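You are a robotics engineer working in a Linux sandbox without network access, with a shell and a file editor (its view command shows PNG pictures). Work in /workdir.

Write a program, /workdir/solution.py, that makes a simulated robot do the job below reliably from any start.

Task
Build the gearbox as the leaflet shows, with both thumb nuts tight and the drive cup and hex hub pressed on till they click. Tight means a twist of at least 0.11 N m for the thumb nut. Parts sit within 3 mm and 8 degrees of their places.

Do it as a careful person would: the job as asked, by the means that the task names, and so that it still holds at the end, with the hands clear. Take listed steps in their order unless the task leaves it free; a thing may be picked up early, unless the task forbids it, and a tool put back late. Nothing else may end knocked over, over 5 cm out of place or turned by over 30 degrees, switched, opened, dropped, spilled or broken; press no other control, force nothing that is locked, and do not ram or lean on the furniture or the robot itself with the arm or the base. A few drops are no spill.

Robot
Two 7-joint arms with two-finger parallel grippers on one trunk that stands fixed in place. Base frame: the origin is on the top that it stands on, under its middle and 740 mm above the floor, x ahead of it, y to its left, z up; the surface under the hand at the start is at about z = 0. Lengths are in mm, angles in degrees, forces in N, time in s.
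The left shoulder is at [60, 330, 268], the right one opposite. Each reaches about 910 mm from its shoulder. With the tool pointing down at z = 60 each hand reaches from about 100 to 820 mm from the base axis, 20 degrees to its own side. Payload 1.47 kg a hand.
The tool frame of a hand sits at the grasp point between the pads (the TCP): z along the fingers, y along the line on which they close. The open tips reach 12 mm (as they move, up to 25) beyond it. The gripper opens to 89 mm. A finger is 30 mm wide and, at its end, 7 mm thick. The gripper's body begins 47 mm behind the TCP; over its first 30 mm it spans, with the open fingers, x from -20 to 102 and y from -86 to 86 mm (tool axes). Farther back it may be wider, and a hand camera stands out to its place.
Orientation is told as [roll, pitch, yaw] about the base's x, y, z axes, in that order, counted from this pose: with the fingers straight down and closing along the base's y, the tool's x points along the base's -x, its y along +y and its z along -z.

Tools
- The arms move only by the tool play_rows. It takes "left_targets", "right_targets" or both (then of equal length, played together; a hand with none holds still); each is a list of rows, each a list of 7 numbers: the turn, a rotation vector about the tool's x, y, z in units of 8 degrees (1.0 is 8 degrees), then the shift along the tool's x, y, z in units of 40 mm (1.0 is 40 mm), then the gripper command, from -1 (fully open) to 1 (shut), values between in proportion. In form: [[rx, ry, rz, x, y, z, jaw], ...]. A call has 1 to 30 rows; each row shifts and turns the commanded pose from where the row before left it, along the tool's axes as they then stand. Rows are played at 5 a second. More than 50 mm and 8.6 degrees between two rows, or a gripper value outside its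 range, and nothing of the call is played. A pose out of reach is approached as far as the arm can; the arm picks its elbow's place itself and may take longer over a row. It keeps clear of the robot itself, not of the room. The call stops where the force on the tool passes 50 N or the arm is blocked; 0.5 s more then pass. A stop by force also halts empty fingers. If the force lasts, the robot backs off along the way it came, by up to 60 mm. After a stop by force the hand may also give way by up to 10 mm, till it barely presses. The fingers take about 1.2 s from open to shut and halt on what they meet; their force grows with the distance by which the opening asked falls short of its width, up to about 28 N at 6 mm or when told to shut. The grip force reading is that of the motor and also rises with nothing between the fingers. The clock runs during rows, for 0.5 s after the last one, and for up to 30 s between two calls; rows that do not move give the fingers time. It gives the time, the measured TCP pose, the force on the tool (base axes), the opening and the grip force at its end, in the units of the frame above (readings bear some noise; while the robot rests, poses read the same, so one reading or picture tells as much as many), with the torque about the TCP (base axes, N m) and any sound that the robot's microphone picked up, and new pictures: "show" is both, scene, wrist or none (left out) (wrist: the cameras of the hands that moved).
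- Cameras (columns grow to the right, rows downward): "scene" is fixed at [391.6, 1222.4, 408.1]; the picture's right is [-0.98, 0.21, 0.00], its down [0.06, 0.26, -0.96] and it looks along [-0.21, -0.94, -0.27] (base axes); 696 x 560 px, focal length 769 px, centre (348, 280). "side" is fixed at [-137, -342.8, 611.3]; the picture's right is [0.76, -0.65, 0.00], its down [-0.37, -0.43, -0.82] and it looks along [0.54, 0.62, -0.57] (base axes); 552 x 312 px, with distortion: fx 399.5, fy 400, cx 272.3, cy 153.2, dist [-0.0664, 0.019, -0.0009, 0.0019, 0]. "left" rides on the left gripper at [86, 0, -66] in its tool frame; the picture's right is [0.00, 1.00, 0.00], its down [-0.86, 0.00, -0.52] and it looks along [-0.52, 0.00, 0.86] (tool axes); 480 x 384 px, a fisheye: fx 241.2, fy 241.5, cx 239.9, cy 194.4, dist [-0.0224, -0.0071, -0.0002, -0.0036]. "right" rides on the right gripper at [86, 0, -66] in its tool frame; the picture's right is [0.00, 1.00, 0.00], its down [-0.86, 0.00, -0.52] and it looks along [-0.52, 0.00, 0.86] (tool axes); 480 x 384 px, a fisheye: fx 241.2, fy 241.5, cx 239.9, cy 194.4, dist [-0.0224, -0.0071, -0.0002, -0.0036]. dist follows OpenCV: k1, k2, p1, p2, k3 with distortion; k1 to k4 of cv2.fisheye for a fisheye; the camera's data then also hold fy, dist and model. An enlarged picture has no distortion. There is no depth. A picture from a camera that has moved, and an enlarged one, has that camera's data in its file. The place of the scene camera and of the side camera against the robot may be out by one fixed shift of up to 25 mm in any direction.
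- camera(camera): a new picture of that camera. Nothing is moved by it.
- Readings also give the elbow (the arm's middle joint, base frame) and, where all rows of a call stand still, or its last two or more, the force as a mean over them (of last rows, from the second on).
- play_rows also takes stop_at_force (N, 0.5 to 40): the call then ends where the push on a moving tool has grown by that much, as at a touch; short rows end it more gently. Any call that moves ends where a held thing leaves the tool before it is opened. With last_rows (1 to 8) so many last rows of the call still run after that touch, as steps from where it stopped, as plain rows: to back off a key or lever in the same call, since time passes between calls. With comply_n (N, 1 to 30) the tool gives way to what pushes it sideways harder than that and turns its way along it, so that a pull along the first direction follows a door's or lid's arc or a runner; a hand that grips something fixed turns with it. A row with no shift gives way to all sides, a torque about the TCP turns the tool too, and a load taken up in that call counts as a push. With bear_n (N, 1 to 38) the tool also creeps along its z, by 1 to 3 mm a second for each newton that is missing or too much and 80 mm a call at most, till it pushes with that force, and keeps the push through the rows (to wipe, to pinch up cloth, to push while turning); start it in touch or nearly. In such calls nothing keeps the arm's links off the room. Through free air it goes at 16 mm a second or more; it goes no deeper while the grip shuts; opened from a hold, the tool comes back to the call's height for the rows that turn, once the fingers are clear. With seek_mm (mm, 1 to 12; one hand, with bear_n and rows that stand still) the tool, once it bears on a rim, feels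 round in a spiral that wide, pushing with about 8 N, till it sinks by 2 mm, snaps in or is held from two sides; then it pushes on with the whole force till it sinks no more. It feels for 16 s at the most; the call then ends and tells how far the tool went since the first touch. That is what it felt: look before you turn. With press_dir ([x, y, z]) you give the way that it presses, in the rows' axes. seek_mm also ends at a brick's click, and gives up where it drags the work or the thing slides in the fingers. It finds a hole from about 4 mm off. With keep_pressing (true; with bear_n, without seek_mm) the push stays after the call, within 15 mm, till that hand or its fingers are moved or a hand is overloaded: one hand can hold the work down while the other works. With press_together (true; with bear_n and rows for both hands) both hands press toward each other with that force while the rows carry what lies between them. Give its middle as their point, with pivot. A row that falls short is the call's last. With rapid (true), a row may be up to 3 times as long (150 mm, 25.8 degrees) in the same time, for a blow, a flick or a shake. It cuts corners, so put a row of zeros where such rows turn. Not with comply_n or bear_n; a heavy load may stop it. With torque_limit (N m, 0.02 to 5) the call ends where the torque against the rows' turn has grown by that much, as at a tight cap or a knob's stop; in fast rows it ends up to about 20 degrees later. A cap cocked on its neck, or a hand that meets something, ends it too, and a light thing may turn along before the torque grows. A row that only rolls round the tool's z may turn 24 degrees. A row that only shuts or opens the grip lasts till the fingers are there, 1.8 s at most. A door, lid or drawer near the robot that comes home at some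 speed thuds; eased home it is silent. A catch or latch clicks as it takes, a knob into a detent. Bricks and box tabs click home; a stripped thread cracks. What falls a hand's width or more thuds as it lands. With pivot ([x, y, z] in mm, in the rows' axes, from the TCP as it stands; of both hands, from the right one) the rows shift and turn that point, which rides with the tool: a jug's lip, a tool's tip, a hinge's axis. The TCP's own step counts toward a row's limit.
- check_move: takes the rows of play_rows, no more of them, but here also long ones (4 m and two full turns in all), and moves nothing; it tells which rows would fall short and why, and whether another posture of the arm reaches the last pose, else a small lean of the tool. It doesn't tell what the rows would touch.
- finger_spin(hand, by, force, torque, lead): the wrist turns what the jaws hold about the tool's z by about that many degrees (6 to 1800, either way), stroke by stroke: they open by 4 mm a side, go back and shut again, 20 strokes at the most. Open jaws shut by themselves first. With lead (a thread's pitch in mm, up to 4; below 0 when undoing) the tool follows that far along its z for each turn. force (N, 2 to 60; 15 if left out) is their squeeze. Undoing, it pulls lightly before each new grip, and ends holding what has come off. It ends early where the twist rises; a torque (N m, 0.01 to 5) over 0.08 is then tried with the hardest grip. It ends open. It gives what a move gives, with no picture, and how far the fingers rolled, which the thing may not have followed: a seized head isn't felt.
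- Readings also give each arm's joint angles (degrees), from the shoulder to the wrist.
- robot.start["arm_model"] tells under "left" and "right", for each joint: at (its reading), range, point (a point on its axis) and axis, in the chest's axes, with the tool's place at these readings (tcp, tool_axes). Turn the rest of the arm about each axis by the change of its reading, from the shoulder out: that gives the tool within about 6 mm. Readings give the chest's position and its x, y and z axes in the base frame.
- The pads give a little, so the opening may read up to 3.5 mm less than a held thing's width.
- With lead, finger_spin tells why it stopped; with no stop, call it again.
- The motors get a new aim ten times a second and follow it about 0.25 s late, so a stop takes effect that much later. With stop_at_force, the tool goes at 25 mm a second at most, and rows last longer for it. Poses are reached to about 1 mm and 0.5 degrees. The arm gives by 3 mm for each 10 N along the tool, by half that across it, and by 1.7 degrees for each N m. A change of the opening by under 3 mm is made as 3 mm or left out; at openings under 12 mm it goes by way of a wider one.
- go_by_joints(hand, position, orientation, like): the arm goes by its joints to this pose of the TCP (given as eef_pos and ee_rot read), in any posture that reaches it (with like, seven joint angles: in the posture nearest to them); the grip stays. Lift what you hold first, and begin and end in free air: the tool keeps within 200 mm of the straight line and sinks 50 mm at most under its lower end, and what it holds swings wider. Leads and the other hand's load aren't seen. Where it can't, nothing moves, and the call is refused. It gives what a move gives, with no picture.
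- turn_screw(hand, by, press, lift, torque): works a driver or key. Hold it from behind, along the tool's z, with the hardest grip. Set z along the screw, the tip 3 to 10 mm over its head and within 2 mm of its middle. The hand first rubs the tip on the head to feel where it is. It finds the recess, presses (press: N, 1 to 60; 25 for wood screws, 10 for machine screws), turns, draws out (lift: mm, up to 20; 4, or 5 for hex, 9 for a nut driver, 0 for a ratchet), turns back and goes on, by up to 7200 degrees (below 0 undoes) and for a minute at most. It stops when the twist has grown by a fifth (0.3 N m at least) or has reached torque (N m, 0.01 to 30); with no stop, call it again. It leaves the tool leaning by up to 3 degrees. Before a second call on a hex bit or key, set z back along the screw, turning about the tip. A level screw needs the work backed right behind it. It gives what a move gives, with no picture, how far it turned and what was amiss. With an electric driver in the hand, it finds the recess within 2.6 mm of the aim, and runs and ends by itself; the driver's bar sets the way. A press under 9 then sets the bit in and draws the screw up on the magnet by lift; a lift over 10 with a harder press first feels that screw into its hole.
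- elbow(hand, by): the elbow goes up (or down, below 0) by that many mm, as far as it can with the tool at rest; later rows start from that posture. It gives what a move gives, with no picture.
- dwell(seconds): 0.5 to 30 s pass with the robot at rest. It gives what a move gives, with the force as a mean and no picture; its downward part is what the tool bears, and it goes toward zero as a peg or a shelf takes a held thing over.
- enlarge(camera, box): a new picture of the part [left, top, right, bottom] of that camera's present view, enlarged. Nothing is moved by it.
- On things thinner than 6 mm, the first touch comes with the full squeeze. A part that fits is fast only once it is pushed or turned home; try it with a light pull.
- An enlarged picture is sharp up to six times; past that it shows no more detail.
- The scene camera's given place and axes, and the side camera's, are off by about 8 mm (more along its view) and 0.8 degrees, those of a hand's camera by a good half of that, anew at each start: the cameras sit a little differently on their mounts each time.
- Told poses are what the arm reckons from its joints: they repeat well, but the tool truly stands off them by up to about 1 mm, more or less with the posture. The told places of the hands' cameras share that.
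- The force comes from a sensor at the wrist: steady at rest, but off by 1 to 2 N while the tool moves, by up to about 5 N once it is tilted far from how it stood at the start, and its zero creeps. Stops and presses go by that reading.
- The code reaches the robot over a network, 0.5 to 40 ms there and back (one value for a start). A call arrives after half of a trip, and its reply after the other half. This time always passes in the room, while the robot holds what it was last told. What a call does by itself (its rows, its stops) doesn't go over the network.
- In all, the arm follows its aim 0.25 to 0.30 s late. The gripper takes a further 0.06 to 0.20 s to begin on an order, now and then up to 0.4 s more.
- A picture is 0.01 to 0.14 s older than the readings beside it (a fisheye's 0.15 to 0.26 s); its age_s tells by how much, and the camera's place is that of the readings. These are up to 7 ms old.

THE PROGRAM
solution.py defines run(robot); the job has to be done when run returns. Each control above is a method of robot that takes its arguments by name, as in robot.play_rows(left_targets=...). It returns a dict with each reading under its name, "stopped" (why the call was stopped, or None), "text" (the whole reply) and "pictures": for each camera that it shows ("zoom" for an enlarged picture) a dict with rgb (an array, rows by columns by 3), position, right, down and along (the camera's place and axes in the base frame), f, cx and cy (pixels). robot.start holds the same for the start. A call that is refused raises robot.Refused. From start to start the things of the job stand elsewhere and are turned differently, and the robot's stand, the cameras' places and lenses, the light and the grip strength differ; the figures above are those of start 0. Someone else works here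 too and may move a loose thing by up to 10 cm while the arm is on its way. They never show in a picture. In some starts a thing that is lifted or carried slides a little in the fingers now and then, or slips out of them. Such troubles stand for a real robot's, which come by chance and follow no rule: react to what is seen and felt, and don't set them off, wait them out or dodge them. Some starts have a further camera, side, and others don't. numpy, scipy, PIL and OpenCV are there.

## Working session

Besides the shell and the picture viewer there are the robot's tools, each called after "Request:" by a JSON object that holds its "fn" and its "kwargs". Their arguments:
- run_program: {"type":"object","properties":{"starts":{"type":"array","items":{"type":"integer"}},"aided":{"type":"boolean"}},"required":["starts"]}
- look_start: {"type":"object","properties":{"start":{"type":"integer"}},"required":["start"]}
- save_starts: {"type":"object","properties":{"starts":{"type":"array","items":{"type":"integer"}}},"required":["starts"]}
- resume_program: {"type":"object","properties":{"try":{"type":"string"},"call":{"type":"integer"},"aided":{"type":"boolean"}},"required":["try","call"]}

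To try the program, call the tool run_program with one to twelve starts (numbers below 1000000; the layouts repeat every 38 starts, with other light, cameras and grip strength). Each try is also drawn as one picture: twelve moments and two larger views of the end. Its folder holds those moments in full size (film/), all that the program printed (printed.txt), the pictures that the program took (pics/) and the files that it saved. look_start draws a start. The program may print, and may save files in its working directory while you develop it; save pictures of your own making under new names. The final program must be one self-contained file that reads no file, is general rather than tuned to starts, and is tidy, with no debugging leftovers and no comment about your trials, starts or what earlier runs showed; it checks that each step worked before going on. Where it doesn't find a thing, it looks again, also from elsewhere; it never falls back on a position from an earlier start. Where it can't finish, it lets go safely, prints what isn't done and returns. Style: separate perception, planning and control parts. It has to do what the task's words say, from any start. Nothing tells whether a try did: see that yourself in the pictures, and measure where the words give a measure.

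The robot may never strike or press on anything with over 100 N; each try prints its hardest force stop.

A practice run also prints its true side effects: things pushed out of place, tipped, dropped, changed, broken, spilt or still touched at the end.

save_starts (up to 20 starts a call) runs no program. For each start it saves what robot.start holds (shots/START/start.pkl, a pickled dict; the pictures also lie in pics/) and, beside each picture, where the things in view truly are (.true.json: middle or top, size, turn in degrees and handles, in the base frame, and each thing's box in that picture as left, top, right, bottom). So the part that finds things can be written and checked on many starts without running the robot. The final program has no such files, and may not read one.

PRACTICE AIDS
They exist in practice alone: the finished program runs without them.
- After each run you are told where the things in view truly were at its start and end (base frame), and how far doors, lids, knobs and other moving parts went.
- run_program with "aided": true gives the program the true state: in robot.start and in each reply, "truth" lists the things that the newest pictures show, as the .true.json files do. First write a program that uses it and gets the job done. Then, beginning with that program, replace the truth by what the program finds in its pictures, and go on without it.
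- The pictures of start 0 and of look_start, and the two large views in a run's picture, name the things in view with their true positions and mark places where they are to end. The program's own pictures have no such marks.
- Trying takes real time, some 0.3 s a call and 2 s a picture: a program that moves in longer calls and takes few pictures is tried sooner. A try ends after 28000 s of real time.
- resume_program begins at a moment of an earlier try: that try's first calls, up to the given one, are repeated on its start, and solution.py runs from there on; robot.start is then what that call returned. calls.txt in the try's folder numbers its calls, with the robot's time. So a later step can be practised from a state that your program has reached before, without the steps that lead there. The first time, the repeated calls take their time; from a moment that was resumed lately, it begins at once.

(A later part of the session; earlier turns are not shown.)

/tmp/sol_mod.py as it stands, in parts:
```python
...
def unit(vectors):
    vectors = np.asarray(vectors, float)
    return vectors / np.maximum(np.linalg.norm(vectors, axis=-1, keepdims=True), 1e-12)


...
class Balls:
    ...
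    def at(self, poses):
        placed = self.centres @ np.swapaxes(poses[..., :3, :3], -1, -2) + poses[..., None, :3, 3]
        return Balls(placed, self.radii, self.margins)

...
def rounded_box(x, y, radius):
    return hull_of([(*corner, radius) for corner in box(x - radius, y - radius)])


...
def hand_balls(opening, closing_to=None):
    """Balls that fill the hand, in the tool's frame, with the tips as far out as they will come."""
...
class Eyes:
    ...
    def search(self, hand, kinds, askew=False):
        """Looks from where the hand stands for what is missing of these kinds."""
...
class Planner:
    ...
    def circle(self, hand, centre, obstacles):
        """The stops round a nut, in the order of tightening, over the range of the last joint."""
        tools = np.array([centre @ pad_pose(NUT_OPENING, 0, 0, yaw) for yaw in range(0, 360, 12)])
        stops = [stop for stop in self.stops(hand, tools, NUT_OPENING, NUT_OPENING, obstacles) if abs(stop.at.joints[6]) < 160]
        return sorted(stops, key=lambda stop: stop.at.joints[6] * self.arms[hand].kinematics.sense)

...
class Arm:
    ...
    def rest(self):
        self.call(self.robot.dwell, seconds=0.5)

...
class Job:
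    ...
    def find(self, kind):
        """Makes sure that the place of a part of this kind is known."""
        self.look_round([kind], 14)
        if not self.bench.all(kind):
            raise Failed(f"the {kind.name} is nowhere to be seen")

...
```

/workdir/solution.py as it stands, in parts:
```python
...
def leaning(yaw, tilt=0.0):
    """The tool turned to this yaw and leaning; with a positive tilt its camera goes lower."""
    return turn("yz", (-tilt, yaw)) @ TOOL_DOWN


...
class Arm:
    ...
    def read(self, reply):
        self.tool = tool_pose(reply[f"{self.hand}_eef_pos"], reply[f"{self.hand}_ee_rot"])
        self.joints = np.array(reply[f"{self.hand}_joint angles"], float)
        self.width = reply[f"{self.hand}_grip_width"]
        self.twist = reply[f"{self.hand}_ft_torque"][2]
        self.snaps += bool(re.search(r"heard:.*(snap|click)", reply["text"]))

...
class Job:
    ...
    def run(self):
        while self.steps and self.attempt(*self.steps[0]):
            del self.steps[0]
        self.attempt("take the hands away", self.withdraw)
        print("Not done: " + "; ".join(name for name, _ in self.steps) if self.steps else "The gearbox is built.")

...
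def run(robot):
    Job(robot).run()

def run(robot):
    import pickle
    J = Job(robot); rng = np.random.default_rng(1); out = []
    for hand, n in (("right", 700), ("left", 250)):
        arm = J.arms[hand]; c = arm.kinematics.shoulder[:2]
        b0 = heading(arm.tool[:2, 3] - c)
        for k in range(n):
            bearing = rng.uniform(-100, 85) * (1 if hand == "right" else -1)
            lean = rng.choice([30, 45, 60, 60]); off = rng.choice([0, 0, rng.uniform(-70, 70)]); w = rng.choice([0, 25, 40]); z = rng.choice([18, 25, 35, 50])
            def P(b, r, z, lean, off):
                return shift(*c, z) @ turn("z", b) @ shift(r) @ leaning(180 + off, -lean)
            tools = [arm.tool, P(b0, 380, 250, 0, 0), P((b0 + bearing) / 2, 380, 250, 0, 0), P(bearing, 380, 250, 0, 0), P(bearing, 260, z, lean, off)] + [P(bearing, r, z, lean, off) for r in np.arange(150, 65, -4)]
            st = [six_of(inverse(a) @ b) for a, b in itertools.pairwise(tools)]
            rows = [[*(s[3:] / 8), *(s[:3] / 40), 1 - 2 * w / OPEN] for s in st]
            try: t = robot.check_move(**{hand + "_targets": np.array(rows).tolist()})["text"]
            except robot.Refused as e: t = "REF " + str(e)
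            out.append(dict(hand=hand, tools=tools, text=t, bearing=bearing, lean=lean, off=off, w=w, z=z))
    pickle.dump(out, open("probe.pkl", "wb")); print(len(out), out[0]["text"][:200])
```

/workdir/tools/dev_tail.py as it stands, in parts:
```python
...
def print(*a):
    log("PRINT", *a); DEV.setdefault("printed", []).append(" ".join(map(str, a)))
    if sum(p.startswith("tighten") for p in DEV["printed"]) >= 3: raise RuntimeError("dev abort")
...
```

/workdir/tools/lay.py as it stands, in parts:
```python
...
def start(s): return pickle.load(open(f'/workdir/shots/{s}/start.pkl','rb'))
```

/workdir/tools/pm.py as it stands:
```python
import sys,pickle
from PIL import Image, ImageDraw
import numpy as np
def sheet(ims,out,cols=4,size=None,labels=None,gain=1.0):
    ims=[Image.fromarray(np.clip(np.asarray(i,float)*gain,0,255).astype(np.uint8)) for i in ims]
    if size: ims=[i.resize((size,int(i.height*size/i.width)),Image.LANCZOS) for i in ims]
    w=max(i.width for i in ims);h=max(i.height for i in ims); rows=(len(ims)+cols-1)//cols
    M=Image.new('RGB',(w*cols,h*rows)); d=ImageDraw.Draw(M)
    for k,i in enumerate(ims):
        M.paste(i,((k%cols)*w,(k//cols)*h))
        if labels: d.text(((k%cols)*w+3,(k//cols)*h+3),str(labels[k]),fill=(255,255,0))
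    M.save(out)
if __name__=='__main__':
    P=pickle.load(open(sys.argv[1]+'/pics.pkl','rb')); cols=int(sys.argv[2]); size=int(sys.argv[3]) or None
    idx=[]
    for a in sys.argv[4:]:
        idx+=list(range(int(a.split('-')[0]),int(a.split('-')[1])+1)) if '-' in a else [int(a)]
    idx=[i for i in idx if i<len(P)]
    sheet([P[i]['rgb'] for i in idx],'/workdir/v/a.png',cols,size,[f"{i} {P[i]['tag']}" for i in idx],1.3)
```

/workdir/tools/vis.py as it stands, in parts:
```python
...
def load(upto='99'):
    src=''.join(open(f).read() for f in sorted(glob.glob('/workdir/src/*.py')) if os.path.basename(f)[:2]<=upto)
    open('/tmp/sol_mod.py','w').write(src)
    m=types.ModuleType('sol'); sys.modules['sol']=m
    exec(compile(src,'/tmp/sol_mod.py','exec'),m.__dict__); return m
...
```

```bash
cd /workdir && ls tools; cat tools/b.sh tools/m2.sh; cat tools/dev_tail.py; cat tools/why.py; ls /tmp/pr*.py; cat /tmp/pr*.py | head -80
```

```text
b.sh
d1.pkl
dev_tail.py
dimfit.py
drop.py
ed.py
exp_main.py
lay.py
lg.sh
lib0.py
lib1.py
m2.sh
mock.py
mont.py
ov.py
pk.py
pm.py
t_dim.py
t_rec.py
t_spot.py
tg.sh
vis.py
why.py
#!/bin/bash
# b.sh final | b.sh SKIP_NUTS UNTIL
cd /workdir
if [ "$1" = final ]; then cat src/*.py > solution.py
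else cat src/*.py > solution.py; echo "SKIP_NUTS, UNTIL = $1, ${2:-0}" >> solution.py; cat tools/dev_tail.py >> solution.py; fi
python -c "import solution"; date
cd /workdir; A=(); B=(); k=0; for n in "$@"; do if ((k++%2)); then A+=($n); else B+=($n); fi; done
(python tools/mock.py ${A[@]} > /tmp/m1.txt 2>&1 & python tools/mock.py ${B[@]} > /tmp/m2.txt 2>&1; wait); cut -c1-260 /tmp/m1.txt /tmp/m2.txt | grep -v "^Not done\|^The gearbox\|!! rows" | uniq


# ---------------- development harness (not part of the final program) ----------------
import os, pickle, time, traceback
np.set_printoptions(suppress=True, precision=1, linewidth=200)
DEV = {"n": 0, "t0": time.time(), "k": 0}
def log(*a):
    DEV["f"].write(f"[{DEV['n']:4d} {time.time()-DEV['t0']:5.0f}s] " + " ".join(map(str, a)) + "\n"); DEV["f"].flush()
def ps(P):
    return f"{P[:3,3]} t{tilt_of(P):.1f} h{heading(P[:3,2 if tilt_of(P)>10 else 0]):.1f}"
class Spy:
    def __init__(s, robot): s.r = robot; s.Refused = robot.Refused; s.start = robot.start; s.truth = None
    def __getattr__(s, name):
        f = getattr(s.r, name)
        def g(**k):
            DEV["n"] += 1
            t = time.time()
            try: r = f(**k)
            except s.Refused as e:
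                log("REFUSED", name, {a: b for a, b in k.items() if "targets" not in a}, e); raise
            if r.get("truth"): DEV["truth"] = r["truth"]
            if name in ("camera", "enlarge"):
                p = next(iter(r["pictures"].values())); DEV["pic"] = p
                return r
            h = k.get("hand") or ("left" if "left_targets" in k else "right" if "right_targets" in k else DEV.get("h", "left")); DEV["h"] = h
            rows = k.get(h + "_targets", [])
            opt = {a: (round(b, 2) if isinstance(b, float) else b) for a, b in k.items() if "targets" not in a and a not in ("hand", "like", "position", "orientation", "seconds")}
            extra = re.findall(r"heard:[^\n]*|[^\n]*(?:short|reach)[^\n]*", r["text"])
            if name != "dwell" or DEV.get("turning"):
                log("   ", name[:5], h[0], len(rows) or "", opt or "", np.array(r[h + "_eef_pos"]), np.array(r[h + "_ee_rot"]), "w", r[h + "_grip_width"], "F", np.array(r[h + "_force"]), "Tz", r[h + "_ft_torque"][2], f"{time.time()-t:.0f}s", (r["stopped"] or "")[:90].replace("the force on the tool changed by as much as was asked", "FORCE"), extra or "", *(["|", np.array(r[other_hand(h) + "_eef_pos"]), r[other_hand(h) + "_grip_width"], "J", np.round(r[h + "_joint angles"]).astype(int)] if DEV.get("turning") else []))
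            return r
        return g
def save(tag, view, items, blockers=()):
    os.makedirs("ov", exist_ok=True)
    DEV["k"] += 1
    im = np.clip(view.rgb * 1.2, 0, 255).astype(np.uint8)
    for shape, P in items:
        try:
            _, px, _ = drawn_edges(view, shape, inverse(view.pose) @ P, blockers, 2)
            for p in px: cv2.circle(im, tuple(int(round(x * 16)) for x in p), 10, (255, 0, 255), -1, cv2.LINE_AA, 4)
        except Exception as e: pass
    name = f"ov/{DEV['n']:04d}_{tag.replace(' ', '_')}"
    cv2.imwrite(name + ".jpg", im[..., ::-1], [1, 88])
def keep(tag, **more):
    os.makedirs("pk", exist_ok=True)
    p = dict(DEV["pic"]); p["rgb"] = cv2.imencode(".png", np.asarray(p["rgb"], np.uint8))[1]
    J = DEV["job"]; B = J.bench
    pickle.dump(dict(pic=p, corr=J.eyes.corrections, things=[(t.kind.name, t.pose) for t in B.things], built={s.name: z for s, z in B.built.items()}, leaflets=B.leaflets, span=B.span,
                     arms={h: dict(tool=a.tool, joints=a.joints, width=a.width, load=a.load and (a.load.kind.name, a.load.hold.tool, a.load.hold.width)) for h, a in J.arms.items()}, truth=DEV.get("truth"), **more),
                open(f"pk/{DEV['n']:04d}_{tag.replace(' ', '_')}.pkl", "wb"))
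def wrap_(cls, name, after=None, before=None):
    f = getattr(cls, name)
    def g(self, *a, **k):
        if before: before(self, *a, **k)
        t = time.process_time()
        r = f(self, *a, **k)
        DEV["cpu"] = time.process_time() - t
        if after: after(self, r, *a, **k)
        return r
    setattr(cls, name, g)
def a_close(s, v, hand, point, radius): DEV["view"] = v
def a_wide(s, v, hand): save("wide_" + hand, v, []); keep("wide", hand=hand)
def a_identify(s, thing, hand, kinds, point, askew):
    fit = thing; kind = thing.kind; P = thing.pose
    log("identify", kind.name, hand[0], point[:2], f"{fit.score:.2f}", ps(P) if thing.score > SURE else "-", f"cpu {DEV['cpu']:.0f}")
    save(f"id_{kind.name}_{fit.score:.2f}", DEV["view"], [(s.bench.model(kind).shape, P)]); keep("id", hand=hand, kind=kind.name, point=point)
def b_measure(s, hand, thing): DEV["was"] = thing.pose.copy()
def a_measure(s, r, hand, thing):
    v, fit = r
    log("measure", thing.kind.name, hand[0], f"{fit.score:.2f}", ps(fit.pose), "moved", fit.pose[:3, 3] - DEV["was"][:3, 3])
    save(f"me_{thing.kind.name}_{fit.score:.2f}", v, [(s.bench.model(thing.kind).shape, fit.pose)], s.blockers(v, s.bench.heart(thing), 60, thing)); keep("me", hand=hand, kind=thing.kind.name, was=DEV["was"])
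def a_load(s, P, hand):
    DEV["fit"] = best_of(DEV["fits"])
    arm = s.arms[hand]; G = arm.tool @ inverse(arm.load.hold.tool); m = arm.load.model
    log("load", arm.load.kind.name, f"{DEV['fit'].score:.2f}", *([None] if P is None else ["raw/used", *[apply(inverse(arm.tool), apply(Q, m.shape.middle)) - apply(inverse(arm.tool), apply(G, m.shape.middle)) for Q in (DEV["fit"].pose, P)], round(angle_between(P[:3, 2], G[:3, 2]), 1)]))
    save(f"lo_{arm.load.kind.name}_{DEV['fit'].score:.2f}", DEV["view"], [(m.shape, DEV["fit"].pose)], fingers(arm.tool, arm.load.hold.width)); keep("lo", hand=hand)
def a_seated(s, z, hand, seat):
    fit = best_of(DEV["fits"]); f = inverse(s.bench.base.pose) @ fit.pose
    log("seated", seat.name, z and round(z, 2), f"{fit.score:.2f}", f[:3, 3] - (seat.x, 0, 0), f"t{tilt_of(f):.1f}")
    save(f"se_{seat.kind.name}_{fit.score:.2f}", DEV["view"], [(seat.kind.shape, fit.pose)], [(s.bench.stack(without=seat), s.bench.base.pose)]); keep("se", hand=hand, seat=seat.name)
_recognise = recognise
def recognise(*a, **k):
    DEV["fit"] = _recognise(*a, **k); DEV.setdefault("fits", []).append(DEV["fit"]); return DEV["fit"]
_cc = camera_correction
def camera_correction(s):
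    r = _cc(s); log("calibration", np.round(six_of(r[0]), 2).tolist(), ps(r[1]), f"miss {r[2]:.1f}"); return r
wrap_(Eyes, "close", a_close); wrap_(Eyes, "wide", a_wide); wrap_(Eyes, "identify", a_identify, lambda s, *a: DEV.__setitem__("fits", [])); wrap_(Eyes, "measure", a_measure, b_measure)
wrap_(Eyes, "check_load", a_load, lambda s, *a: DEV.__setitem__("fits", [])); wrap_(Eyes, "seated_height", a_seated, lambda s, *a: DEV.__setitem__("fits", []))
wrap_(Eyes, "find_leaflets", lambda s, r, h: log("leaflets", [l[:2, 3] for l in s.bench.leaflets]))
wrap_(Job, "attempt", lambda s, r, name, step: log("DONE" if r else "GIVEN UP", name), lambda s, name, step: log("STEP", name))
wrap_(Job, "close_on", None, lambda s, stop, w, what: log("close_on", what, stop.hand, stop.at.tool[:3, 3], f"lean {leans_of(stop.at.tool[None])[0]:.0f} cost {stop.cost:.1f}"))
wrap_(Job, "lower", lambda s, r, arm, seat, stop, asides: log("lower", seat.name, r, f"foot {(arm.tool @ inverse(arm.load.hold.tool))[2,3]:.1f}"))
def print(*a):
    log("PRINT", *a); DEV.setdefault("printed", []).append(" ".join(map(str, a)))
    if sum(p.startswith("tighten") for p in DEV["printed"]) >= 3: raise RuntimeError("dev abort")
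_run_down = Job.run_down
def run_down(s, stop, arc):
    if SKIP_NUTS:
        s.close_on(stop, NUT_WIDTH, "the thumb nut"); s.arms[stop.hand].play(rolls(20, 20)); return
    DEV["turning"] = 1; _run_down(s, stop, arc); DEV["turning"] = 0
Job.run_down = run_down
def run(robot):
    import builtins
    DEV["f"] = open("log.txt", "w")
    try:
        J = DEV["job"] = Job.__new__(Job); J.__init__(Spy(robot))
        if SKIP_NUTS:
            t = Job.tighten
            J.steps = [(n, (lambda s=s: s() or True) if n.startswith("tighten") else s) for n, s in J.steps if SKIP_NUTS == 1 or not n.startswith("tighten")]
        if UNTIL: J.steps = J.steps[:UNTIL]
        J.run()
    except Exception:
        log(traceback.format_exc()); builtins.print(traceback.format_exc()[-300:])
    P = DEV.get("printed", [])
    builtins.print(f"{time.time()-DEV['t0']:.0f}s {DEV['n']} calls; {len(P)-1} troubles;", *(p[:110] for p in P[-2:]))
"""why.py layout kindname [tilts]: what stops the takes of a part."""
import sys; sys.path.insert(0,'/workdir/tools')
from mock import *
from collections import Counter
n=int(sys.argv[1]); np.random.seed(n); R,J,W,log=make(n); P=J.planner; J.attempt(*J.steps[0])
def name(o):
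    for t in J.bench.things:
        if t.pose is o.pose: return t.kind.name
    if o.shape is S.LEAFLET: return 'leaflet'
    if o.shape is S.ARM_STAND: return 'stand'
    if o in S.TRUNK: return 'trunk'
    return type(o.shape).__name__+(str(np.round(o.shape.middle).astype(int)) if isinstance(o.shape,S.Block) else '')
def why(hand,tools,width,opening,obs):
    out=Counter(); balls=S.hand_balls(opening,width); K=J.arms[hand].kinematics
    names=['top']+[name(o) for o in obs]
    for T in tools:
        if S.leans_of(T[None])[0]>S.MOST_TILT: continue
        L=S.leeway(balls.at(np.array([S.shift(z=l)@T for l in (0,7,16,30,50,S.LIFT)])),obs).min(axis=1)
        if L.min()<1: out[f'hand:{names[L.argmin()]}']+=1; continue
        q,ok=K.solve(T[None])
        if not ok[0]: out[f'ik j{np.argmin(np.minimum(q[0]-K.low,K.high-q[0]))+1}' if K.slack(q)[0]<12 else 'far']+=1; continue
        A=P.arm_leeway(hand,q,balls.at(T[None]),obs)[:,0]
        if A.min()<1: out['arm:'+(['top']+[name(o) for o in obs if o is not K.stand]+['own'])[A.argmin()]]+=1; continue
        s=P.stops(hand,T[None],width,opening,obs); out[f'ok{s[0].cost:.0f}' if s else 'above']+=1
    return dict(out)
if __name__=='__main__':
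  for t in [t for t in J.bench.things if sys.argv[2] in t.kind.name and t.kind.sections][:int(sys.argv[3]) if len(sys.argv)>3 else 1]:
    print(t.kind.name,t.pose[:3,3],'tilt',S.tilt_of(t.pose),'axis',t.pose[:3,2],'leaflets',[l[:2,3] for l in J.bench.leaflets],'base',J.bench.base.pose[:2,3])
    tot={}
    for h in S.holds_of(t.kind):
        tools=S.turns_of(t.kind,t.pose)@h.tool; lean=round(S.leans_of(tools).min()/15)*15
        for hand in S.HANDS:
            if lean<=60: tot.setdefault((lean,hand[0]),Counter()).update(why(hand,tools,h.width,h.width+7,P.obstacles(hand)))
    for k in sorted(tot): print(k,dict(tot[k]))
/tmp/pr.py
/tmp/pr2.py
/tmp/pr3.py
/tmp/pr4.py
/tmp/pr5.py
/tmp/pr6.py
/tmp/pr7.py
import sys,pickle,re; sys.path.insert(0,'/workdir/tools')
from vis import *; from lay import *
S=load(); np.set_printoptions(suppress=True,precision=0,linewidth=200)
D=pickle.load(open('/workdir/runs/029_start16/probe.pkl','rb'))
from collections import Counter
c=Counter()
for d in D:
    m=re.search(r'\(row (\d+): ([^;]*)',d['text']); d['row']=int(m.group(1)) if m else None; d['why']=m.group(2) if m else None
    c[d['hand'],d['why']]+=1
st=start(16); K={h:S.Kinematics(st['arm_model'][h],np.array(st['chest position'])) for h in S.HANDS}
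if __name__=='__main__':
  print(c)
  for d in D[:9]+D[-9:]: print(d['text'][:260])
exec(open('/tmp/pr.py').read().split("if __name__")[0])
HB=S.hand_balls(34); print(len(HB.radii)); 
def samples(hand):
    """(tool, joints, bad, d)"""
    out=[]
    for d in D:
        if d['hand']!=hand: continue
        m=re.search(r'fall short: row ([\d, ]+)',d['text']); bad=set(map(int,m.group(1).replace(',',' ').split())) if m else set()
        T=np.array(d['tools'][1:]); q=d['q']; Q=[]
        Q,ok=K[hand].solve(T,[q]*len(T))
        first=min(bad) if bad else 99
        for k in range(len(T)):
            if k+1<first: out.append((T[k],Q[k],ok[k],0,d))
            elif k+1==first and 'meet' in d['why'] and k>0: out.append((T[k],Q[k],ok[k],1,d))
    return out
import os
SM={h:samples(h) for h in S.HANDS}; pickle.dump(SM,open('/tmp/sm.pkl','wb'))
for h in S.HANDS: print(h,len(SM[h]),sum(s[3] for s in SM[h]),sum(s[3] and s[2] for s in SM[h]))
k=K['left']
for T,q,ok,bad,d in [s for s in SM['left'] if s[3] and s[2]][:60]:
    b=HB.at(T[None]); up,fore=k.links(q[None]); o={}
    for n,ob in dict(stand=k.stand,up=S.Obstacle(up),puck=S.TRUNK[0],brk=S.TRUNK[1],pole=S.TRUNK[2]).items():
        for m,bb in dict(h=b,f=fore).items():
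            if n=='up' and m=='f': bb=S.Balls(fore.centres[:,:2],fore.radii[:2],None)
            g=ob.gap(bb.centres,np.inf)[0]-bb.radii
            if g.min()<50: o[n+'-'+m]=f"{g.min():.0f}@{g.argmin()}"
    r=np.hypot(*(T[:2,3]-(60,330)))
    print(f"r{r:.0f} z{T[2,3]:.0f} lean{S.leans_of(T[None])[0]:.0f} xz{T[2,0]:.1f}",q,re.search(r'short by ([\d.]+)',d['text']).group(1),o)
exec(open('/tmp/pr.py').read().split("if __name__")[0])
SM=pickle.load(open('/tmp/sm.pkl','rb')); HB=S.hand_balls(34)
for i in (24,25,26,27,28,29,30,62,63,64,65,66,67,68): print(i,HB.centres[i],HB.radii[i],end='; ')
print()
k=K['left']; L=[s for s in SM['left'] if s[2]]
T=np.array([s[0] for s in L]); Q=np.array([s[1] for s in L]); bad=np.array([s[3] for s in L])>0
b=HB.at(T); up,fore=k.links(Q)
tr=np.min([np.minimum((o.gap(b.centres,np.inf)-b.radii).min(1),(o.gap(fore.centres,np.inf)-fore.radii).min(1)) for o in S.TRUNK],0)
keep=tr>10
print('trunk-caused',(bad&~keep).sum(),'ok with trunk gap<10',(~bad&~keep).sum())
rad=np.hypot(b.centres[...,0]-60,b.centres[...,1]-330)-b.radii
fing=np.r_[0:26,31:57]
f=rad[:,fing].min(1); zf=b.centres[np.arange(len(T)),fing[rad[:,fing].argmin(1)],2]
rest=np.array([26,27,28,29,30,57,58,59,60,61,65,66,67,68]); g=rad[:,rest].min(1); zg=b.centres[np.arange(len(T)),rest[rad[:,rest].argmin(1)],2]

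def plot(panels,W=450,H=480):
    ims=[]
    for x,y,(x0,x1),(y0,y1),m,name in panels:
        im=np.full((H,W,3),255,np.uint8); X=lambda v:int((v-x0)/(x1-x0)*W); Y=lambda v:int(H-(v-y0)/(y1-y0)*H)
        for v in range(int(x0),int(x1),10): cv2.line(im,(X(v),0),(X(v),H),(220,)*3); cv2.putText(im,str(v),(X(v),H-3),0,.35,(0,0,0))
        for v in range(int(y0),int(y1),10 if y1-y0<200 else 50): cv2.line(im,(0,Y(v)),(W,Y(v)),(220,)*3); cv2.putText(im,str(v),(0,Y(v)),0,.35,(0,0,0))
        for u,v,c in zip(x[m],y[m],bad[m]):
            if not c: cv2.circle(im,(X(u),Y(v)),1,(0,160,0),-1)
        for u,v,c in zip(x[m],y[m],bad[m]):
            if c: cv2.circle(im,(X(u),Y(v)),3,(0,0,255),1)
        cv2.putText(im,name,(60,14),0,.5,(0,0,0)); ims.append(im)
    cv2.imwrite('/workdir/v/a.png',np.hstack(ims))
exec(open('/tmp/pr3.py').read())
plot([(f,zf,(40,130),(0,300),keep,'finger radial vs z'),(g,zg,(40,140),(0,400),keep,'body radial vs z'),(f,g,(40,130),(40,150),keep,'finger vs body')])exec(open('/tmp/pr.py').read().split("if __name__")[0])
rows=[]
for n in range(0,len(D),9):
    d=D[n]
    T=d['tools'][1]; way=S.unit(T[:2,3]-(60,330)); lean=S.leans_of(T[None])[0]
    off=S.wrap(S.heading(T[:2,2])-S.heading(-way)) if lean>1 else S.wrap(S.heading(T[:2,0])-S.heading(-way))
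    def lim(d):
        m=re.search(r'fall short: row ([\d, ]+)',d['text']); bad=sorted(map(int,m.group(1).replace(',',' ').split())) if m else []
        return bad
    b=lim(d); sh=float(re.search(r'short by ([\d.]+)',d['text']).group(1)) if b else 0
    r=np.hypot(*(d['tools'][b[0]][:2,3]-(60,330)))+sh if b else 0
```

```bash
cd /workdir && python - <<'E'
s=open('solution.py').read()
s=s.replace("leaning(180 + off, -lean)","leaning(off, -lean)")
s=s.replace("def P(b, r, z, lean, off):","def P(b, r, z, lean, off=0):")
old="tools = [arm.tool, P(b0, 380, 250, 0, 0), P((b0 + bearing) / 2, 380, 250, 0, 0), P(bearing, 380, 250, 0, 0), P(bearing, 260, z, lean, off)]"
assert old in s
print(s[s.index("def run(robot):\n    import pickle"):])
E
cat tools/mock.py | head -150; cat tools/lay.py
```

```text
def run(robot):
    import pickle
    J = Job(robot); rng = np.random.default_rng(1); out = []
    for hand, n in (("right", 700), ("left", 250)):
        arm = J.arms[hand]; c = arm.kinematics.shoulder[:2]
        b0 = heading(arm.tool[:2, 3] - c)
        for k in range(n):
            bearing = rng.uniform(-100, 85) * (1 if hand == "right" else -1)
            lean = rng.choice([30, 45, 60, 60]); off = rng.choice([0, 0, rng.uniform(-70, 70)]); w = rng.choice([0, 25, 40]); z = rng.choice([18, 25, 35, 50])
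            def P(b, r, z, lean, off=0):
                return shift(*c, z) @ turn("z", b) @ shift(r) @ leaning(off, -lean)
            tools = [arm.tool, P(b0, 380, 250, 0, 0), P((b0 + bearing) / 2, 380, 250, 0, 0), P(bearing, 380, 250, 0, 0), P(bearing, 260, z, lean, off)] + [P(bearing, r, z, lean, off) for r in np.arange(150, 65, -4)]
            st = [six_of(inverse(a) @ b) for a, b in itertools.pairwise(tools)]
            rows = [[*(s[3:] / 8), *(s[:3] / 40), 1 - 2 * w / OPEN] for s in st]
            try: t = robot.check_move(**{hand + "_targets": np.array(rows).tolist()})["text"]
            except robot.Refused as e: t = "REF " + str(e)
            out.append(dict(hand=hand, tools=tools, text=t, bearing=bearing, lean=lean, off=off, w=w, z=z))
    pickle.dump(out, open("probe.pkl", "wb")); print(len(out), out[0]["text"][:200])

"""Offline check of the planner: a kinematic robot and all-knowing eyes."""
import sys,time; sys.path.insert(0,'/workdir/tools')
from vis import *; from lay import *
S=load(); np.set_printoptions(suppress=True,precision=1,linewidth=200)
N={'gearbox base':S.BASE,'gearbox cover':S.COVER,'input gear':S.INPUT,'cluster gear':S.CLUSTER,'output gear':S.OUTPUT,'thumb nut':S.NUT,'drive cup':S.CUP,'hex hub':S.HUB,'skate bearing':S.BEARING,'bearing rack':S.BEARING_RACK,'gear rack':S.GEAR_RACK}
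def truth(s):
    T=layout(s); out=[]; L=[]
    for t in T:
        k=N.get(t['name'])
        if t['name']=='leaflet': L.append(S.shift(t['centre'][0]-96,t['centre'][1])@S.turn('xz',(90,t['yaw']+90)))
        if not k: continue
        yaw=t['yaw']
        if t['tilt']>5: yaw=np.random.uniform(0,360)
        tilt=min(k.rests,key=lambda r:abs(r-t['tilt']))
        P=k.resting(tilt,yaw,(0,0,t['foot_top_z'][0])); m=S.apply(P,k.shape.middle)
        out.append(S.Thing(k,S.shift(*(np.array(t['centre'][:2])-m[:2]))@P))
    B=[t for t in out if t.kind is S.BEARING]
    if not any(t.kind is S.BEARING_RACK for t in out) and len(B)==6:
        y=[t['yaw'] for t in T if t['name']=='skate bearing'][0]; out.append(S.Thing(S.BEARING_RACK,S.shift(*np.mean([b.pose[:2,3] for b in B],0))@S.turn('z',y)))
    if not L:
        ys=[t.pose[1,3] for t in out]; y=(min(ys)+max(ys))/2; x=max(525,0)
        for dy in (0,60,-60,130,-130):
            P=S.shift(x,y+dy)@S.turn('xz',(90,0))
            if min(S.Obstacle(S.LEAFLET,P).gap(S.apply(t.pose,t.kind.shape.hull),999).min() for t in out)>15: break
        L=[P]
    return out,L
class Robot:
    class Refused(Exception): pass
    def __init__(s,n):
        s.start=start(n); s.K={h:S.Kinematics(s.start['arm_model'][h],np.array(s.start['chest position'])) for h in S.HANDS}
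        s.q={h:np.array(s.start[h+'_joint angles']) for h in S.HANDS}; s.T={h:S.tool_pose(s.start[h+'_eef_pos'],s.start[h+'_ee_rot']) for h in S.HANDS}
        s.w={h:88.8 for h in S.HANDS}; s.want={h:0 for h in S.HANDS}; s.n=0; s.tw=0; s.swings=0
    def reply(s):
        r={'stopped':None,'text':'heard: snap'}; s.n+=1
        for h in S.HANDS: r.update({h+'_eef_pos':s.T[h][:3,3].copy(),h+'_ee_rot':S.orientation_of(s.T[h]),h+'_joint angles':s.q[h].copy(),h+'_grip_width':s.w[h],h+'_ft_torque':[0,0,0]})
        return r
    def camera(s,camera): return s.start
    def dwell(s,seconds): return s.reply()
    def go_by_joints(s,hand,position,orientation,like):
        s.T[hand]=S.tool_pose(position,orientation); s.q[hand]=np.array(like); s.swings+=1; return s.reply()
    def play_rows(s,left_targets=None,right_targets=None,**k):
        h='left' if left_targets else 'right'
        for r in left_targets or right_targets:
            assert np.linalg.norm(r[3:6])*40<=50 and (np.linalg.norm(r[:3])*8<=8.6 or abs(r[2])*8<=24 and abs(r[0])+abs(r[1])<1e-6),r
            s.T[h]=s.T[h]@S.nudge(np.r_[np.array(r[3:6])*40,np.array(r[:3])*8]); s.w[h]=max((1-r[6])*44.4,s.want[h] if r[6]==1 else 0)
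        q,ok=s.K[h].solve(s.T[h][None],s.q[h][None]); s.q[h]=q[0]
        if not ok[0]: print('   !! rows end out of range',h,q[0])
        return s.reply()
def make(n,things=None,verbose=False):
    R=Robot(n); J=S.Job(R); W,L=truth(n); log=[]
    if things: things(W)
    E=J.eyes; B=J.bench
    def search(hand,kinds,askew=False):
        for t in list(W):
            if t.kind in kinds and B.missing(t.kind): B.things.append(t); W.remove(t)
    E.search=search; E.find_leaflets=lambda h:B.leaflets.__setitem__(slice(None),L)
    E.check=E.check_rack=lambda h,t:None; E.sight_base=lambda h:1; E.calibrate=lambda h,s:E.corrections.__setitem__(h,np.eye(4))
    E.check_load=lambda h:J.arms[h].tool@S.inverse(J.arms[h].load.hold.tool)
    E.seated_height=lambda h,seat:{S.NUT:43,S.CUP:44.6,S.HUB:44.6}.get(seat.kind,seat.home)
    c=J.close_on
    def close_on(stop,width,what):
        R.want[stop.hand]=width; log.append(f"{what.split()[-1][:4]}:{stop.hand[0]}{S.leans_of(stop.at.tool[None])[0]:.0f}"); c(stop,width,what); R.want[stop.hand]=0; R.w[stop.hand]=width; R.want[stop.hand]=width
    J.close_on=close_on
    lo=J.lower
    def lower(arm,seat,stop,a): log[-1]+=f">{S.leans_of(stop.at.tool[None])[0]:.0f}"; return lo(arm,seat,stop,a)
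    J.lower=lower
    sd=J.set_down
    def set_down(arm,goals=S.NO_POSES): sd(arm,goals); log[-1]+=f">REST{S.tilt_of(B.things[-1].pose):.0f}"
    J.set_down=set_down
    def run_down(stop,arc): log.append(f'arc{arc:.0f}'); J.arms[stop.hand].move(stop.at.tool)
    J.run_down=run_down; J.steps=[(n,(lambda s=s:s() or True) if n.startswith('press') else s) for n,s in J.steps]
    return R,J,W,log
if __name__=='__main__':
    for n in map(int,sys.argv[1:] or range(38)):
        np.random.seed(n); R,J,W,log=make(n); t=time.time()
        miss=[k.name for k in S.KINDS if sum(w.kind is k for w in W)<k.count and k.sections]
        if miss: print(n,'truth lacks',miss); continue
        J.run(); print(n,f'{time.time()-t:.0f}s calls {R.n} swings {R.swings}',' '.join(l for l in log if not l.endswith('0>0') or len(l.split(':')[1])>4),flush=True)
import pickle,json,glob,numpy as np
def layout(s):
    T=[]
    for f in sorted(glob.glob(f'/workdir/shots/{s}/pics/*.true.json')):
        for t in json.load(open(f))['things']:
            if not any(u['name']==t['name'] and u['centre']==t['centre'] for u in T): T.append(t)
    return T
def start(s): return pickle.load(open(f'/workdir/shots/{s}/start.pkl','rb'))
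```

```bash
cd /workdir && python - <<'E'
s=open('solution.py').read()
s=s.replace("leaning(180 + off, -lean)","leaning(off, -lean)")
old="tools = [arm.tool, P(b0, 380, 250, 0, 0), P((b0 + bearing) / 2, 380, 250, 0, 0), P(bearing, 380, 250, 0, 0), P(bearing, 260, z, lean, off)]"
assert old in s
# start upright with the camera outward, roll round on the side given by off
s=s.replace(old,"side = 1 if off > 0 else -1 if off < 0 else rng.choice([-1, 1])\n            tools = [arm.tool, P(b0, 380, 250, 0, 180), P((b0 + bearing) / 2, 380, 250, 0, 180), P(bearing, 380, 250, 0, 180), P(bearing, 380, 250, 0, 90 * side), P(bearing, 380, 250, 0, off + 8 * side), P(bearing, 260, z, lean, off)]")
s=s.replace("np.arange(150, 65, -4)","np.arange(142, 65, -4)")
open('solution.py','w').write(s)
E
python -c "import solution"; python - <<'E'
import pickle,numpy as np
st=pickle.load(open('/workdir/shots/12/start.pkl','rb')); print(st['arm_model']['right']['range'])
E
```

```text
[[-175.0, 175.0], [-116.0, 118.0], [-175.0, 175.0], [-3.0, 181.0], [-175.0, 175.0], [-95.0, 178.0], [-175.0, 175.0]]
```

Request:
{"fn": "run_program", "kwargs": {"starts": [12], "aided": true}}

```text
start 12: the program ran to its end; ended at 9 s after 952 calls; force stops 0; side effects: none; picture: runs/030_start12/film.png
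truly, at the start (base frame, mm): gearbox base middle [120.0, 36.0, 27.0], turned 84.0 degrees; skate bearing middle [234.0, 62.0, 17.0], turned -90.0 degrees; skate bearing middle [234.0, 20.0, 17.0], turned -90.0 degrees; skate bearing middle [234.0, -22.0, 17.0], turned -90.0 degrees; skate bearing middle [276.0, 62.0, 17.0], turned -90.0 degrees; skate bearing middle [276.0, 20.0, 17.0], turned -90.0 degrees; skate bearing middle [276.0, -22.0, 17.0], turned -90.0 degrees; input gear middle [205.0, -180.0, 28.0], turned 139.0 degrees; cluster gear middle [351.0, -72.0, 21.0], turned -170.0 degrees; output gear middle [414.0, -355.0, 28.0], turned -72.0 degrees; gearbox cover middle [439.0, -62.0, 16.0], turned 99.0 degrees; thumb nut middle [262.0, -175.0, 7.0], turned -171.0 degrees; thumb nut middle [422.0, -442.0, 7.0], turned -92.0 degrees; drive cup middle [110.0, -414.0, 8.0], turned 17.0 degrees; hex hub middle [278.0, -508.0, 8.0], turned -154.0 degrees; gear rack middle [245.0, -355.0, 6.0], turned -90.0 degrees
truly, at the end (base frame, mm): gearbox base middle [120.0, 36.0, 27.0], turned 84.0 degrees; skate bearing middle [234.0, 62.0, 17.0], turned -90.0 degrees; skate bearing middle [234.0, 20.0, 17.0], turned -90.0 degrees; skate bearing middle [234.0, -22.0, 17.0], turned -90.0 degrees; skate bearing middle [276.0, 62.0, 17.0], turned -90.0 degrees; skate bearing middle [276.0, 20.0, 17.0], turned -90.0 degrees; skate bearing middle [276.0, -22.0, 17.0], turned -90.0 degrees; input gear middle [205.0, -180.0, 28.0], turned 139.0 degrees; cluster gear middle [351.0, -72.0, 21.0], turned -170.0 degrees; output gear middle [414.0, -355.0, 28.0], turned -72.0 degrees; gearbox cover middle [439.0, -62.0, 16.0], turned 99.0 degrees; thumb nut middle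 [262.0, -175.0, 7.0], turned -171.0 degrees; thumb nut middle [422.0, -442.0, 7.0], turned -92.0 degrees; drive cup middle [110.0, -414.0, 8.0], turned 17.0 degrees; hex hub middle [278.0, -508.0, 8.0], turned -154.0 degrees; gear rack middle [245.0, -355.0, 6.0], turned -90.0 degrees
950 right hand would fall short: row 11, 12, 13, 14, 15, 16, 17, 18, 19, 20, 21, 22, 23, 24, 25, 26 (row 11: the arm would meet the robot's body; short by 6.0 mm and 0.0 degrees; no clear posture reaches
```

```bash
cd /workdir && cat > /tmp/q1.py <<'E'
import sys,pickle,re; sys.path.insert(0,'/workdir/tools')
from vis import *; from lay import *
S=load(); np.set_printoptions(suppress=True,precision=0,linewidth=200)
D=pickle.load(open('/workdir/runs/030_start12/probe.pkl','rb'))
from collections import Counter
c=Counter()
for d in D:
    m=re.search(r'\(row (\d+): ([^;]*); short by ([\d.]+) mm and ([\d.]+)',d['text']); d['row']=int(m.group(1)) if m else None; d['why']=m.group(2) if m else None
    d['short']=float(m.group(3)) if m else 0; d['deg']=float(m.group(4)) if m else 0
    c[d['hand'],d['why'],(d['row'] or 0)>7]+=1
if __name__=='__main__':
    print(c)
    for d in D[:6]: print(round(d['bearing']),d['lean'],round(d['off']),d['w'],d['z'],d['text'][d['text'].find('('):][:330])
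E
python /tmp/q1.py
```

```text
Counter({('right', "the arm would meet the robot's body", True): 595, ('left', "the arm would meet the robot's body", True): 240, ('right', 'the arm would meet the other arm', False): 27, ('right', 'joint 1 at its end (1 is at the shoulder)', False): 25, ('right', "the arm would meet the robot's body", False): 21, ('right', 'joint 7 at its end (1 is at the shoulder)', False): 21, ('left', "the arm would meet the robot's body", False): 9, ('right', 'joint 1, 7 at its end (1 is at the shoulder)', False): 8, ('right', None, False): 3, ('left', None, False): 1})
-5 60 -50 40 50 (row 11: the arm would meet the robot's body; short by 6.0 mm and 0.0 degrees; no clear posture reaches the last pose from here)
-42 60 0 0 25 (row 22: the arm would meet the robot's body; short by 7.0 mm and 0.0 degrees; no clear posture reaches the last pose from here)
-95 60 35 25 50 (row 17: the arm would meet the robot's body; short by 6.0 mm and 0.0 degrees; no clear posture reaches the last pose from here)
46 45 0 25 50 (row 22: the arm would meet the robot's body; short by 7.0 mm and 0.0 degrees; no clear posture reaches the last pose from here)
-25 60 0 0 50 (row 21: the arm would meet the robot's body; short by 4.0 mm and 0.0 degrees; no clear posture reaches the last pose from here)
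-10 45 67 40 18 (row 10: the arm would meet the robot's body; short by 5.0 mm and 0.0 degrees; no clear posture reaches the last pose from here)
```

```bash
cd /workdir && cat > /tmp/q2.py <<'E'
exec(open('/tmp/q1.py').read().split("if __name__")[0])
pts=[]
for d in D:
    if not d['row'] or d['row']<=7: continue
    c=np.array([60,330 if d['hand']=='left' else -330.])
    T=d['tools'][d['row']].copy(); way=S.unit(T[:2,3]-c); T[:2,3]+=way*d['short']
    b=S.hand_balls(int(d['w'])).at(T[None]); C=b.centres[0]; 
    fing=np.r_[0:26,31:57]
    rad=np.hypot(*(C[:,:2]-c).T)-b.radii
    k=fing[rad[fing].argmin()]; rest=np.setdiff1d(np.arange(len(rad)),np.r_[fing,62,63,64]); j=rest[rad[rest].argmin()]
    u=S.unit(C[k,:2]-c); p=u*rad[k]
    pts.append((d['hand']=='left',d['bearing'],d['lean'],d['off'],d['w'],d['z'],p[0],p[1],C[k,2],rad[k],rad[j],C[j,2],j,d['deg'],np.hypot(*(T[:2,3]-c))))
A=np.array(pts,float); pickle.dump(A,open('/tmp/A.pkl','wb'))
im=np.full((640,1280,3),255,np.uint8)
for side in (0,1):
  X=lambda x,y:(int(320+640*side-y*2.5),int(420-x*2.5))
  for r in range(40,130,10): cv2.circle(im,X(0,0),int(r*2.5),(215,)*3); cv2.putText(im,str(r),X(-5,r),0,.3,(0,0,0))
  o=S.rounded_box(80,65,55); cv2.polylines(im,[np.array([X(*p) for p in o])],True,(0,0,0))
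  for a in A[A[:,0]==1-side]:
    col={30:(255,0,0),45:(0,160,0),60:(0,0,255)}[int(a[2])]
    cv2.circle(im,X(a[6],a[7]),2,col,-1 if a[3]==0 else 1)
cv2.imwrite('/workdir/v/a.png',im)
E
python /tmp/q2.py
```

```text
(no output)
```

View /workdir/v/a.png

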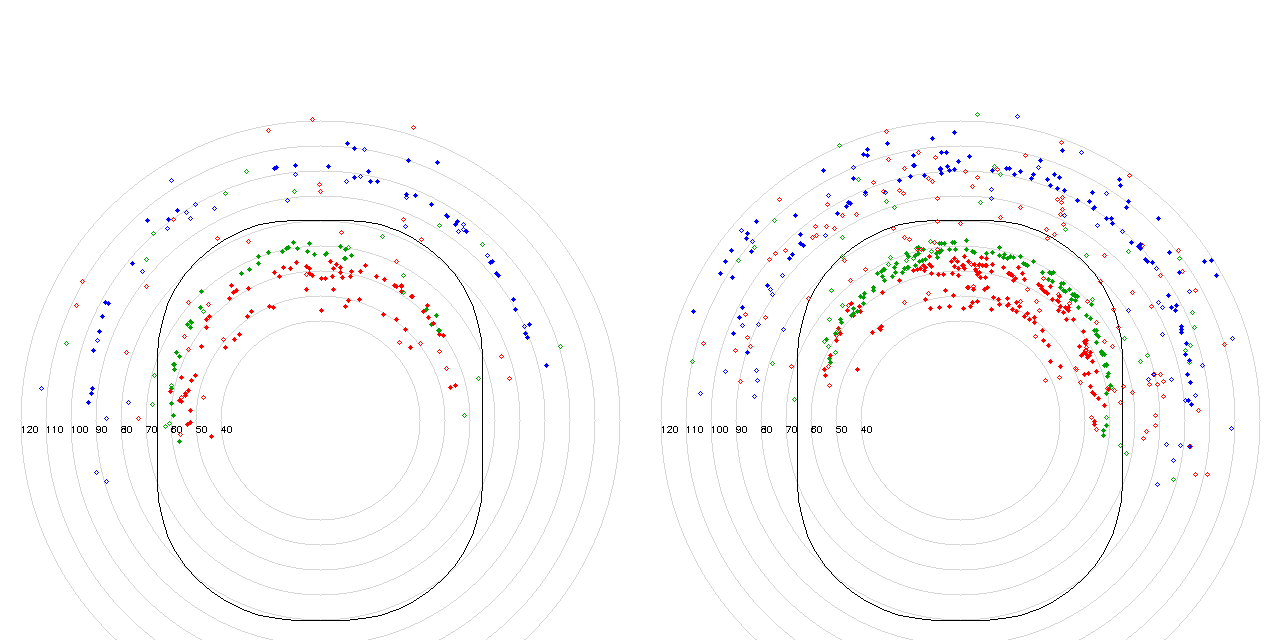

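```bash
cd /workdir && cat > /tmp/q3.py <<'E'
import pickle,numpy as np
A=pickle.load(open('/tmp/A.pkl','rb'))
# left,bearing,lean,off,w,z,px,py,zf,radf,radrest,zrest,j,deg,rtcp
for lean in (60,45,30):
  for z in (18,25,35,50):
    s=f"lean{lean} z{z}: "
    for w in (0,25,40):
      m=(A[:,2]==lean)&(A[:,5]==z)&(A[:,4]==w)&(A[:,3]==0)
      s+=f" w{w}:"
      for lo,hi in ((0,25),(25,55),(55,101)):
        k=m&(np.abs(A[:,1])>=lo)&(np.abs(A[:,1])<hi)
        s+=f" {np.median(A[k,14]):3.0f}±{np.ptp(A[k,14])/2:.0f}" if k.any() else "   -  "
    print(s)
E
python /tmp/q3.py
```

```text
lean60 z18:  w0:  74±3  77±0  74±1 w25:  74±2  76±1  73±3 w40:  75±2  76±1  74±2
lean60 z25:  w0:  88±2  88±1  82±3 w25:  86±2  88±1  83±3 w40:  87±1  88±1  84±3
lean60 z35:  w0:  88±2  90±0  84±3 w25:  89±1  90±1  85±4 w40:  88±2  90±1  85±3
lean60 z50:  w0:  89±3  90±1  84±4 w25:  89±2  89±1  86±3 w40:  87±1  89±0  85±2
lean45 z18:  w0:  95±1  94±1  86±1 w25:  95±1  94±2  87±2 w40:  95±1  93±0  85±1
lean45 z25:  w0:  95±2  93±2  86±3 w25:  93±1  93±4  88±3 w40:  94±1  94±4  89±4
lean45 z35:  w0:  94±1  93±2  90±3 w25:  94±1  94±2  88±2 w40:  93±0  92±3  88±4
lean45 z50:  w0:  94±1  93±3  91±1 w25:  94±1  91±3  89±3 w40:  94±1  94±0  87±4
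lean30 z18:  w0: 131±7 124±9 126±12 w25: 124±2 124±10 128±13 w40: 125±7 137±9 117±11
lean30 z25:  w0: 138±1 133±9 117±11 w25: 133±0 124±1 118±11 w40: 125±0 125±9 122±12
lean30 z35:  w0: 127±3 122±5 121±4 w25: 125±5 130±5 117±8 w40: 130±6 121±3 130±7
lean30 z50:  w0: 123±1 121±3 119±2 w25: 126±0 125±2 120±2 w40: 126±0 123±2 118±2
```

```bash
cd /workdir && grep -n -A2 "^ARM_STAND" old/ctx*/17_body.py old/ctx*/src/17_body.py 2>/dev/null; ls shots/32/pics; python - <<'E'
import cv2
ims=[cv2.imread(f'/workdir/shots/{s}/pics/000_scene.png') for s in (32,21)]
print(ims[0].shape)
E
ls runs | tr '\n' ' '
```

```text
old/ctx5/17_body.py:10:ARM_STAND = Shape([Column(63, 0, 25), Column(52, 25, 160), Column(66, 160, 330)])
old/ctx5/17_body.py-11-
old/ctx5/17_body.py-12-
--
old/ctx6/17_body.py:12:ARM_STAND = Shape([Column(63, 0, 9), Column(48, 9, 160), Column(66, 160, 330), Column(box(32, 24), 9, 75, at=(-70, 0))])
old/ctx6/17_body.py-13-
old/ctx6/17_body.py-14-
--
old/ctx7/17_body.py:12:ARM_STAND = Shape([Column(63, 0, 9), Column(48, 9, 160), Column(66, 160, 330), Column(box(32, 24), 9, 75, at=(-70, 0))])
old/ctx7/17_body.py-13-
old/ctx7/17_body.py-14-
000_left.json
000_left.png
000_left.true.json
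000_right.json
000_right.png
000_right.true.json
000_scene.json
000_scene.png
000_scene.true.json
000_side.json
000_side.png
000_side.true.json
(560, 696, 3)
003_start0 004_start3 005_start9 006_start9 007_start9 008_start9 009_start9 010_start9 011_start0 011_start1 011_start12 011_start16 011_start2 011_start22 011_start25 011_start3 011_start31 011_start36 011_start37 011_start5 012_start9 013_start9 014_start9 015_start9 016_start9 017_start9 018_start9 019_start39 019_start42 019_start45 019_start49 019_start51 019_start56 019_start57 019_start59 019_start64 019_start65 019_start70 019_start73 020_start6 020_start8 021_start6 022_start6 022_start8 023_start38 023_start47 024_start16 025_start39 025_start41 026_start16 027_start79 027_start80 028_start16 029_start16 030_start12 
```

Request:
{"fn": "look_start", "kwargs": {"start": 32}}

```text
time_s: 0.0
left_eef_pos: [439.2, 303.6, 249.4]
left_ee_rot: [0.0, 0.0, 0.0]
left_force: [0.0, 0.0, 0.0]
left_ft_torque: [0.0, 0.0, 0.0]
left_grip_width: 88.9
left_grasp_force: 0.0
left_joint angles: [51.1, -24.7, -41.2, 131.1, -17.1, 68.9, -161.1]
left_elbow: [33.0, 419.0, 551.0]
right_eef_pos: [388.3, -49.7, 332.0]
right_ee_rot: [0.0, 0.0, 0.0]
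right_force: [0.0, 0.0, 0.0]
right_ft_torque: [0.0, 0.0, 0.0]
right_grip_width: 88.9
right_grasp_force: 0.0
right_joint angles: [35.7, -9.3, 4.3, 109.9, 0.7, 79.3, -140.1]
right_elbow: [60.9, -324.0, 565.9]
chest position: [-0.1, 0.0, 267.8]
chest axes: [[1.0, 0.0, 0.0], [0.0, 1.0, 0.0], [0.0, 0.0, 1.0]]
pictures: runs/031_start32/pics/000_scene.png, runs/031_start32/pics/000_right.png, runs/031_start32/pics/000_left.png, runs/031_start32/pics/000_side.png
```

```bash
cd /workdir && python - <<'E'
import cv2,numpy as np
a=cv2.imread('shots/32/pics/000_scene.png'); b=cv2.imread('shots/32/pics/000_right.png'); c=cv2.imread('shots/32/pics/000_side.png')
H=560
out=np.hstack([a,cv2.resize(b,None,fx=H/b.shape[0],fy=H/b.shape[0])])
cv2.imwrite('v/a.png',out)
E
```

```text
(no output)
```

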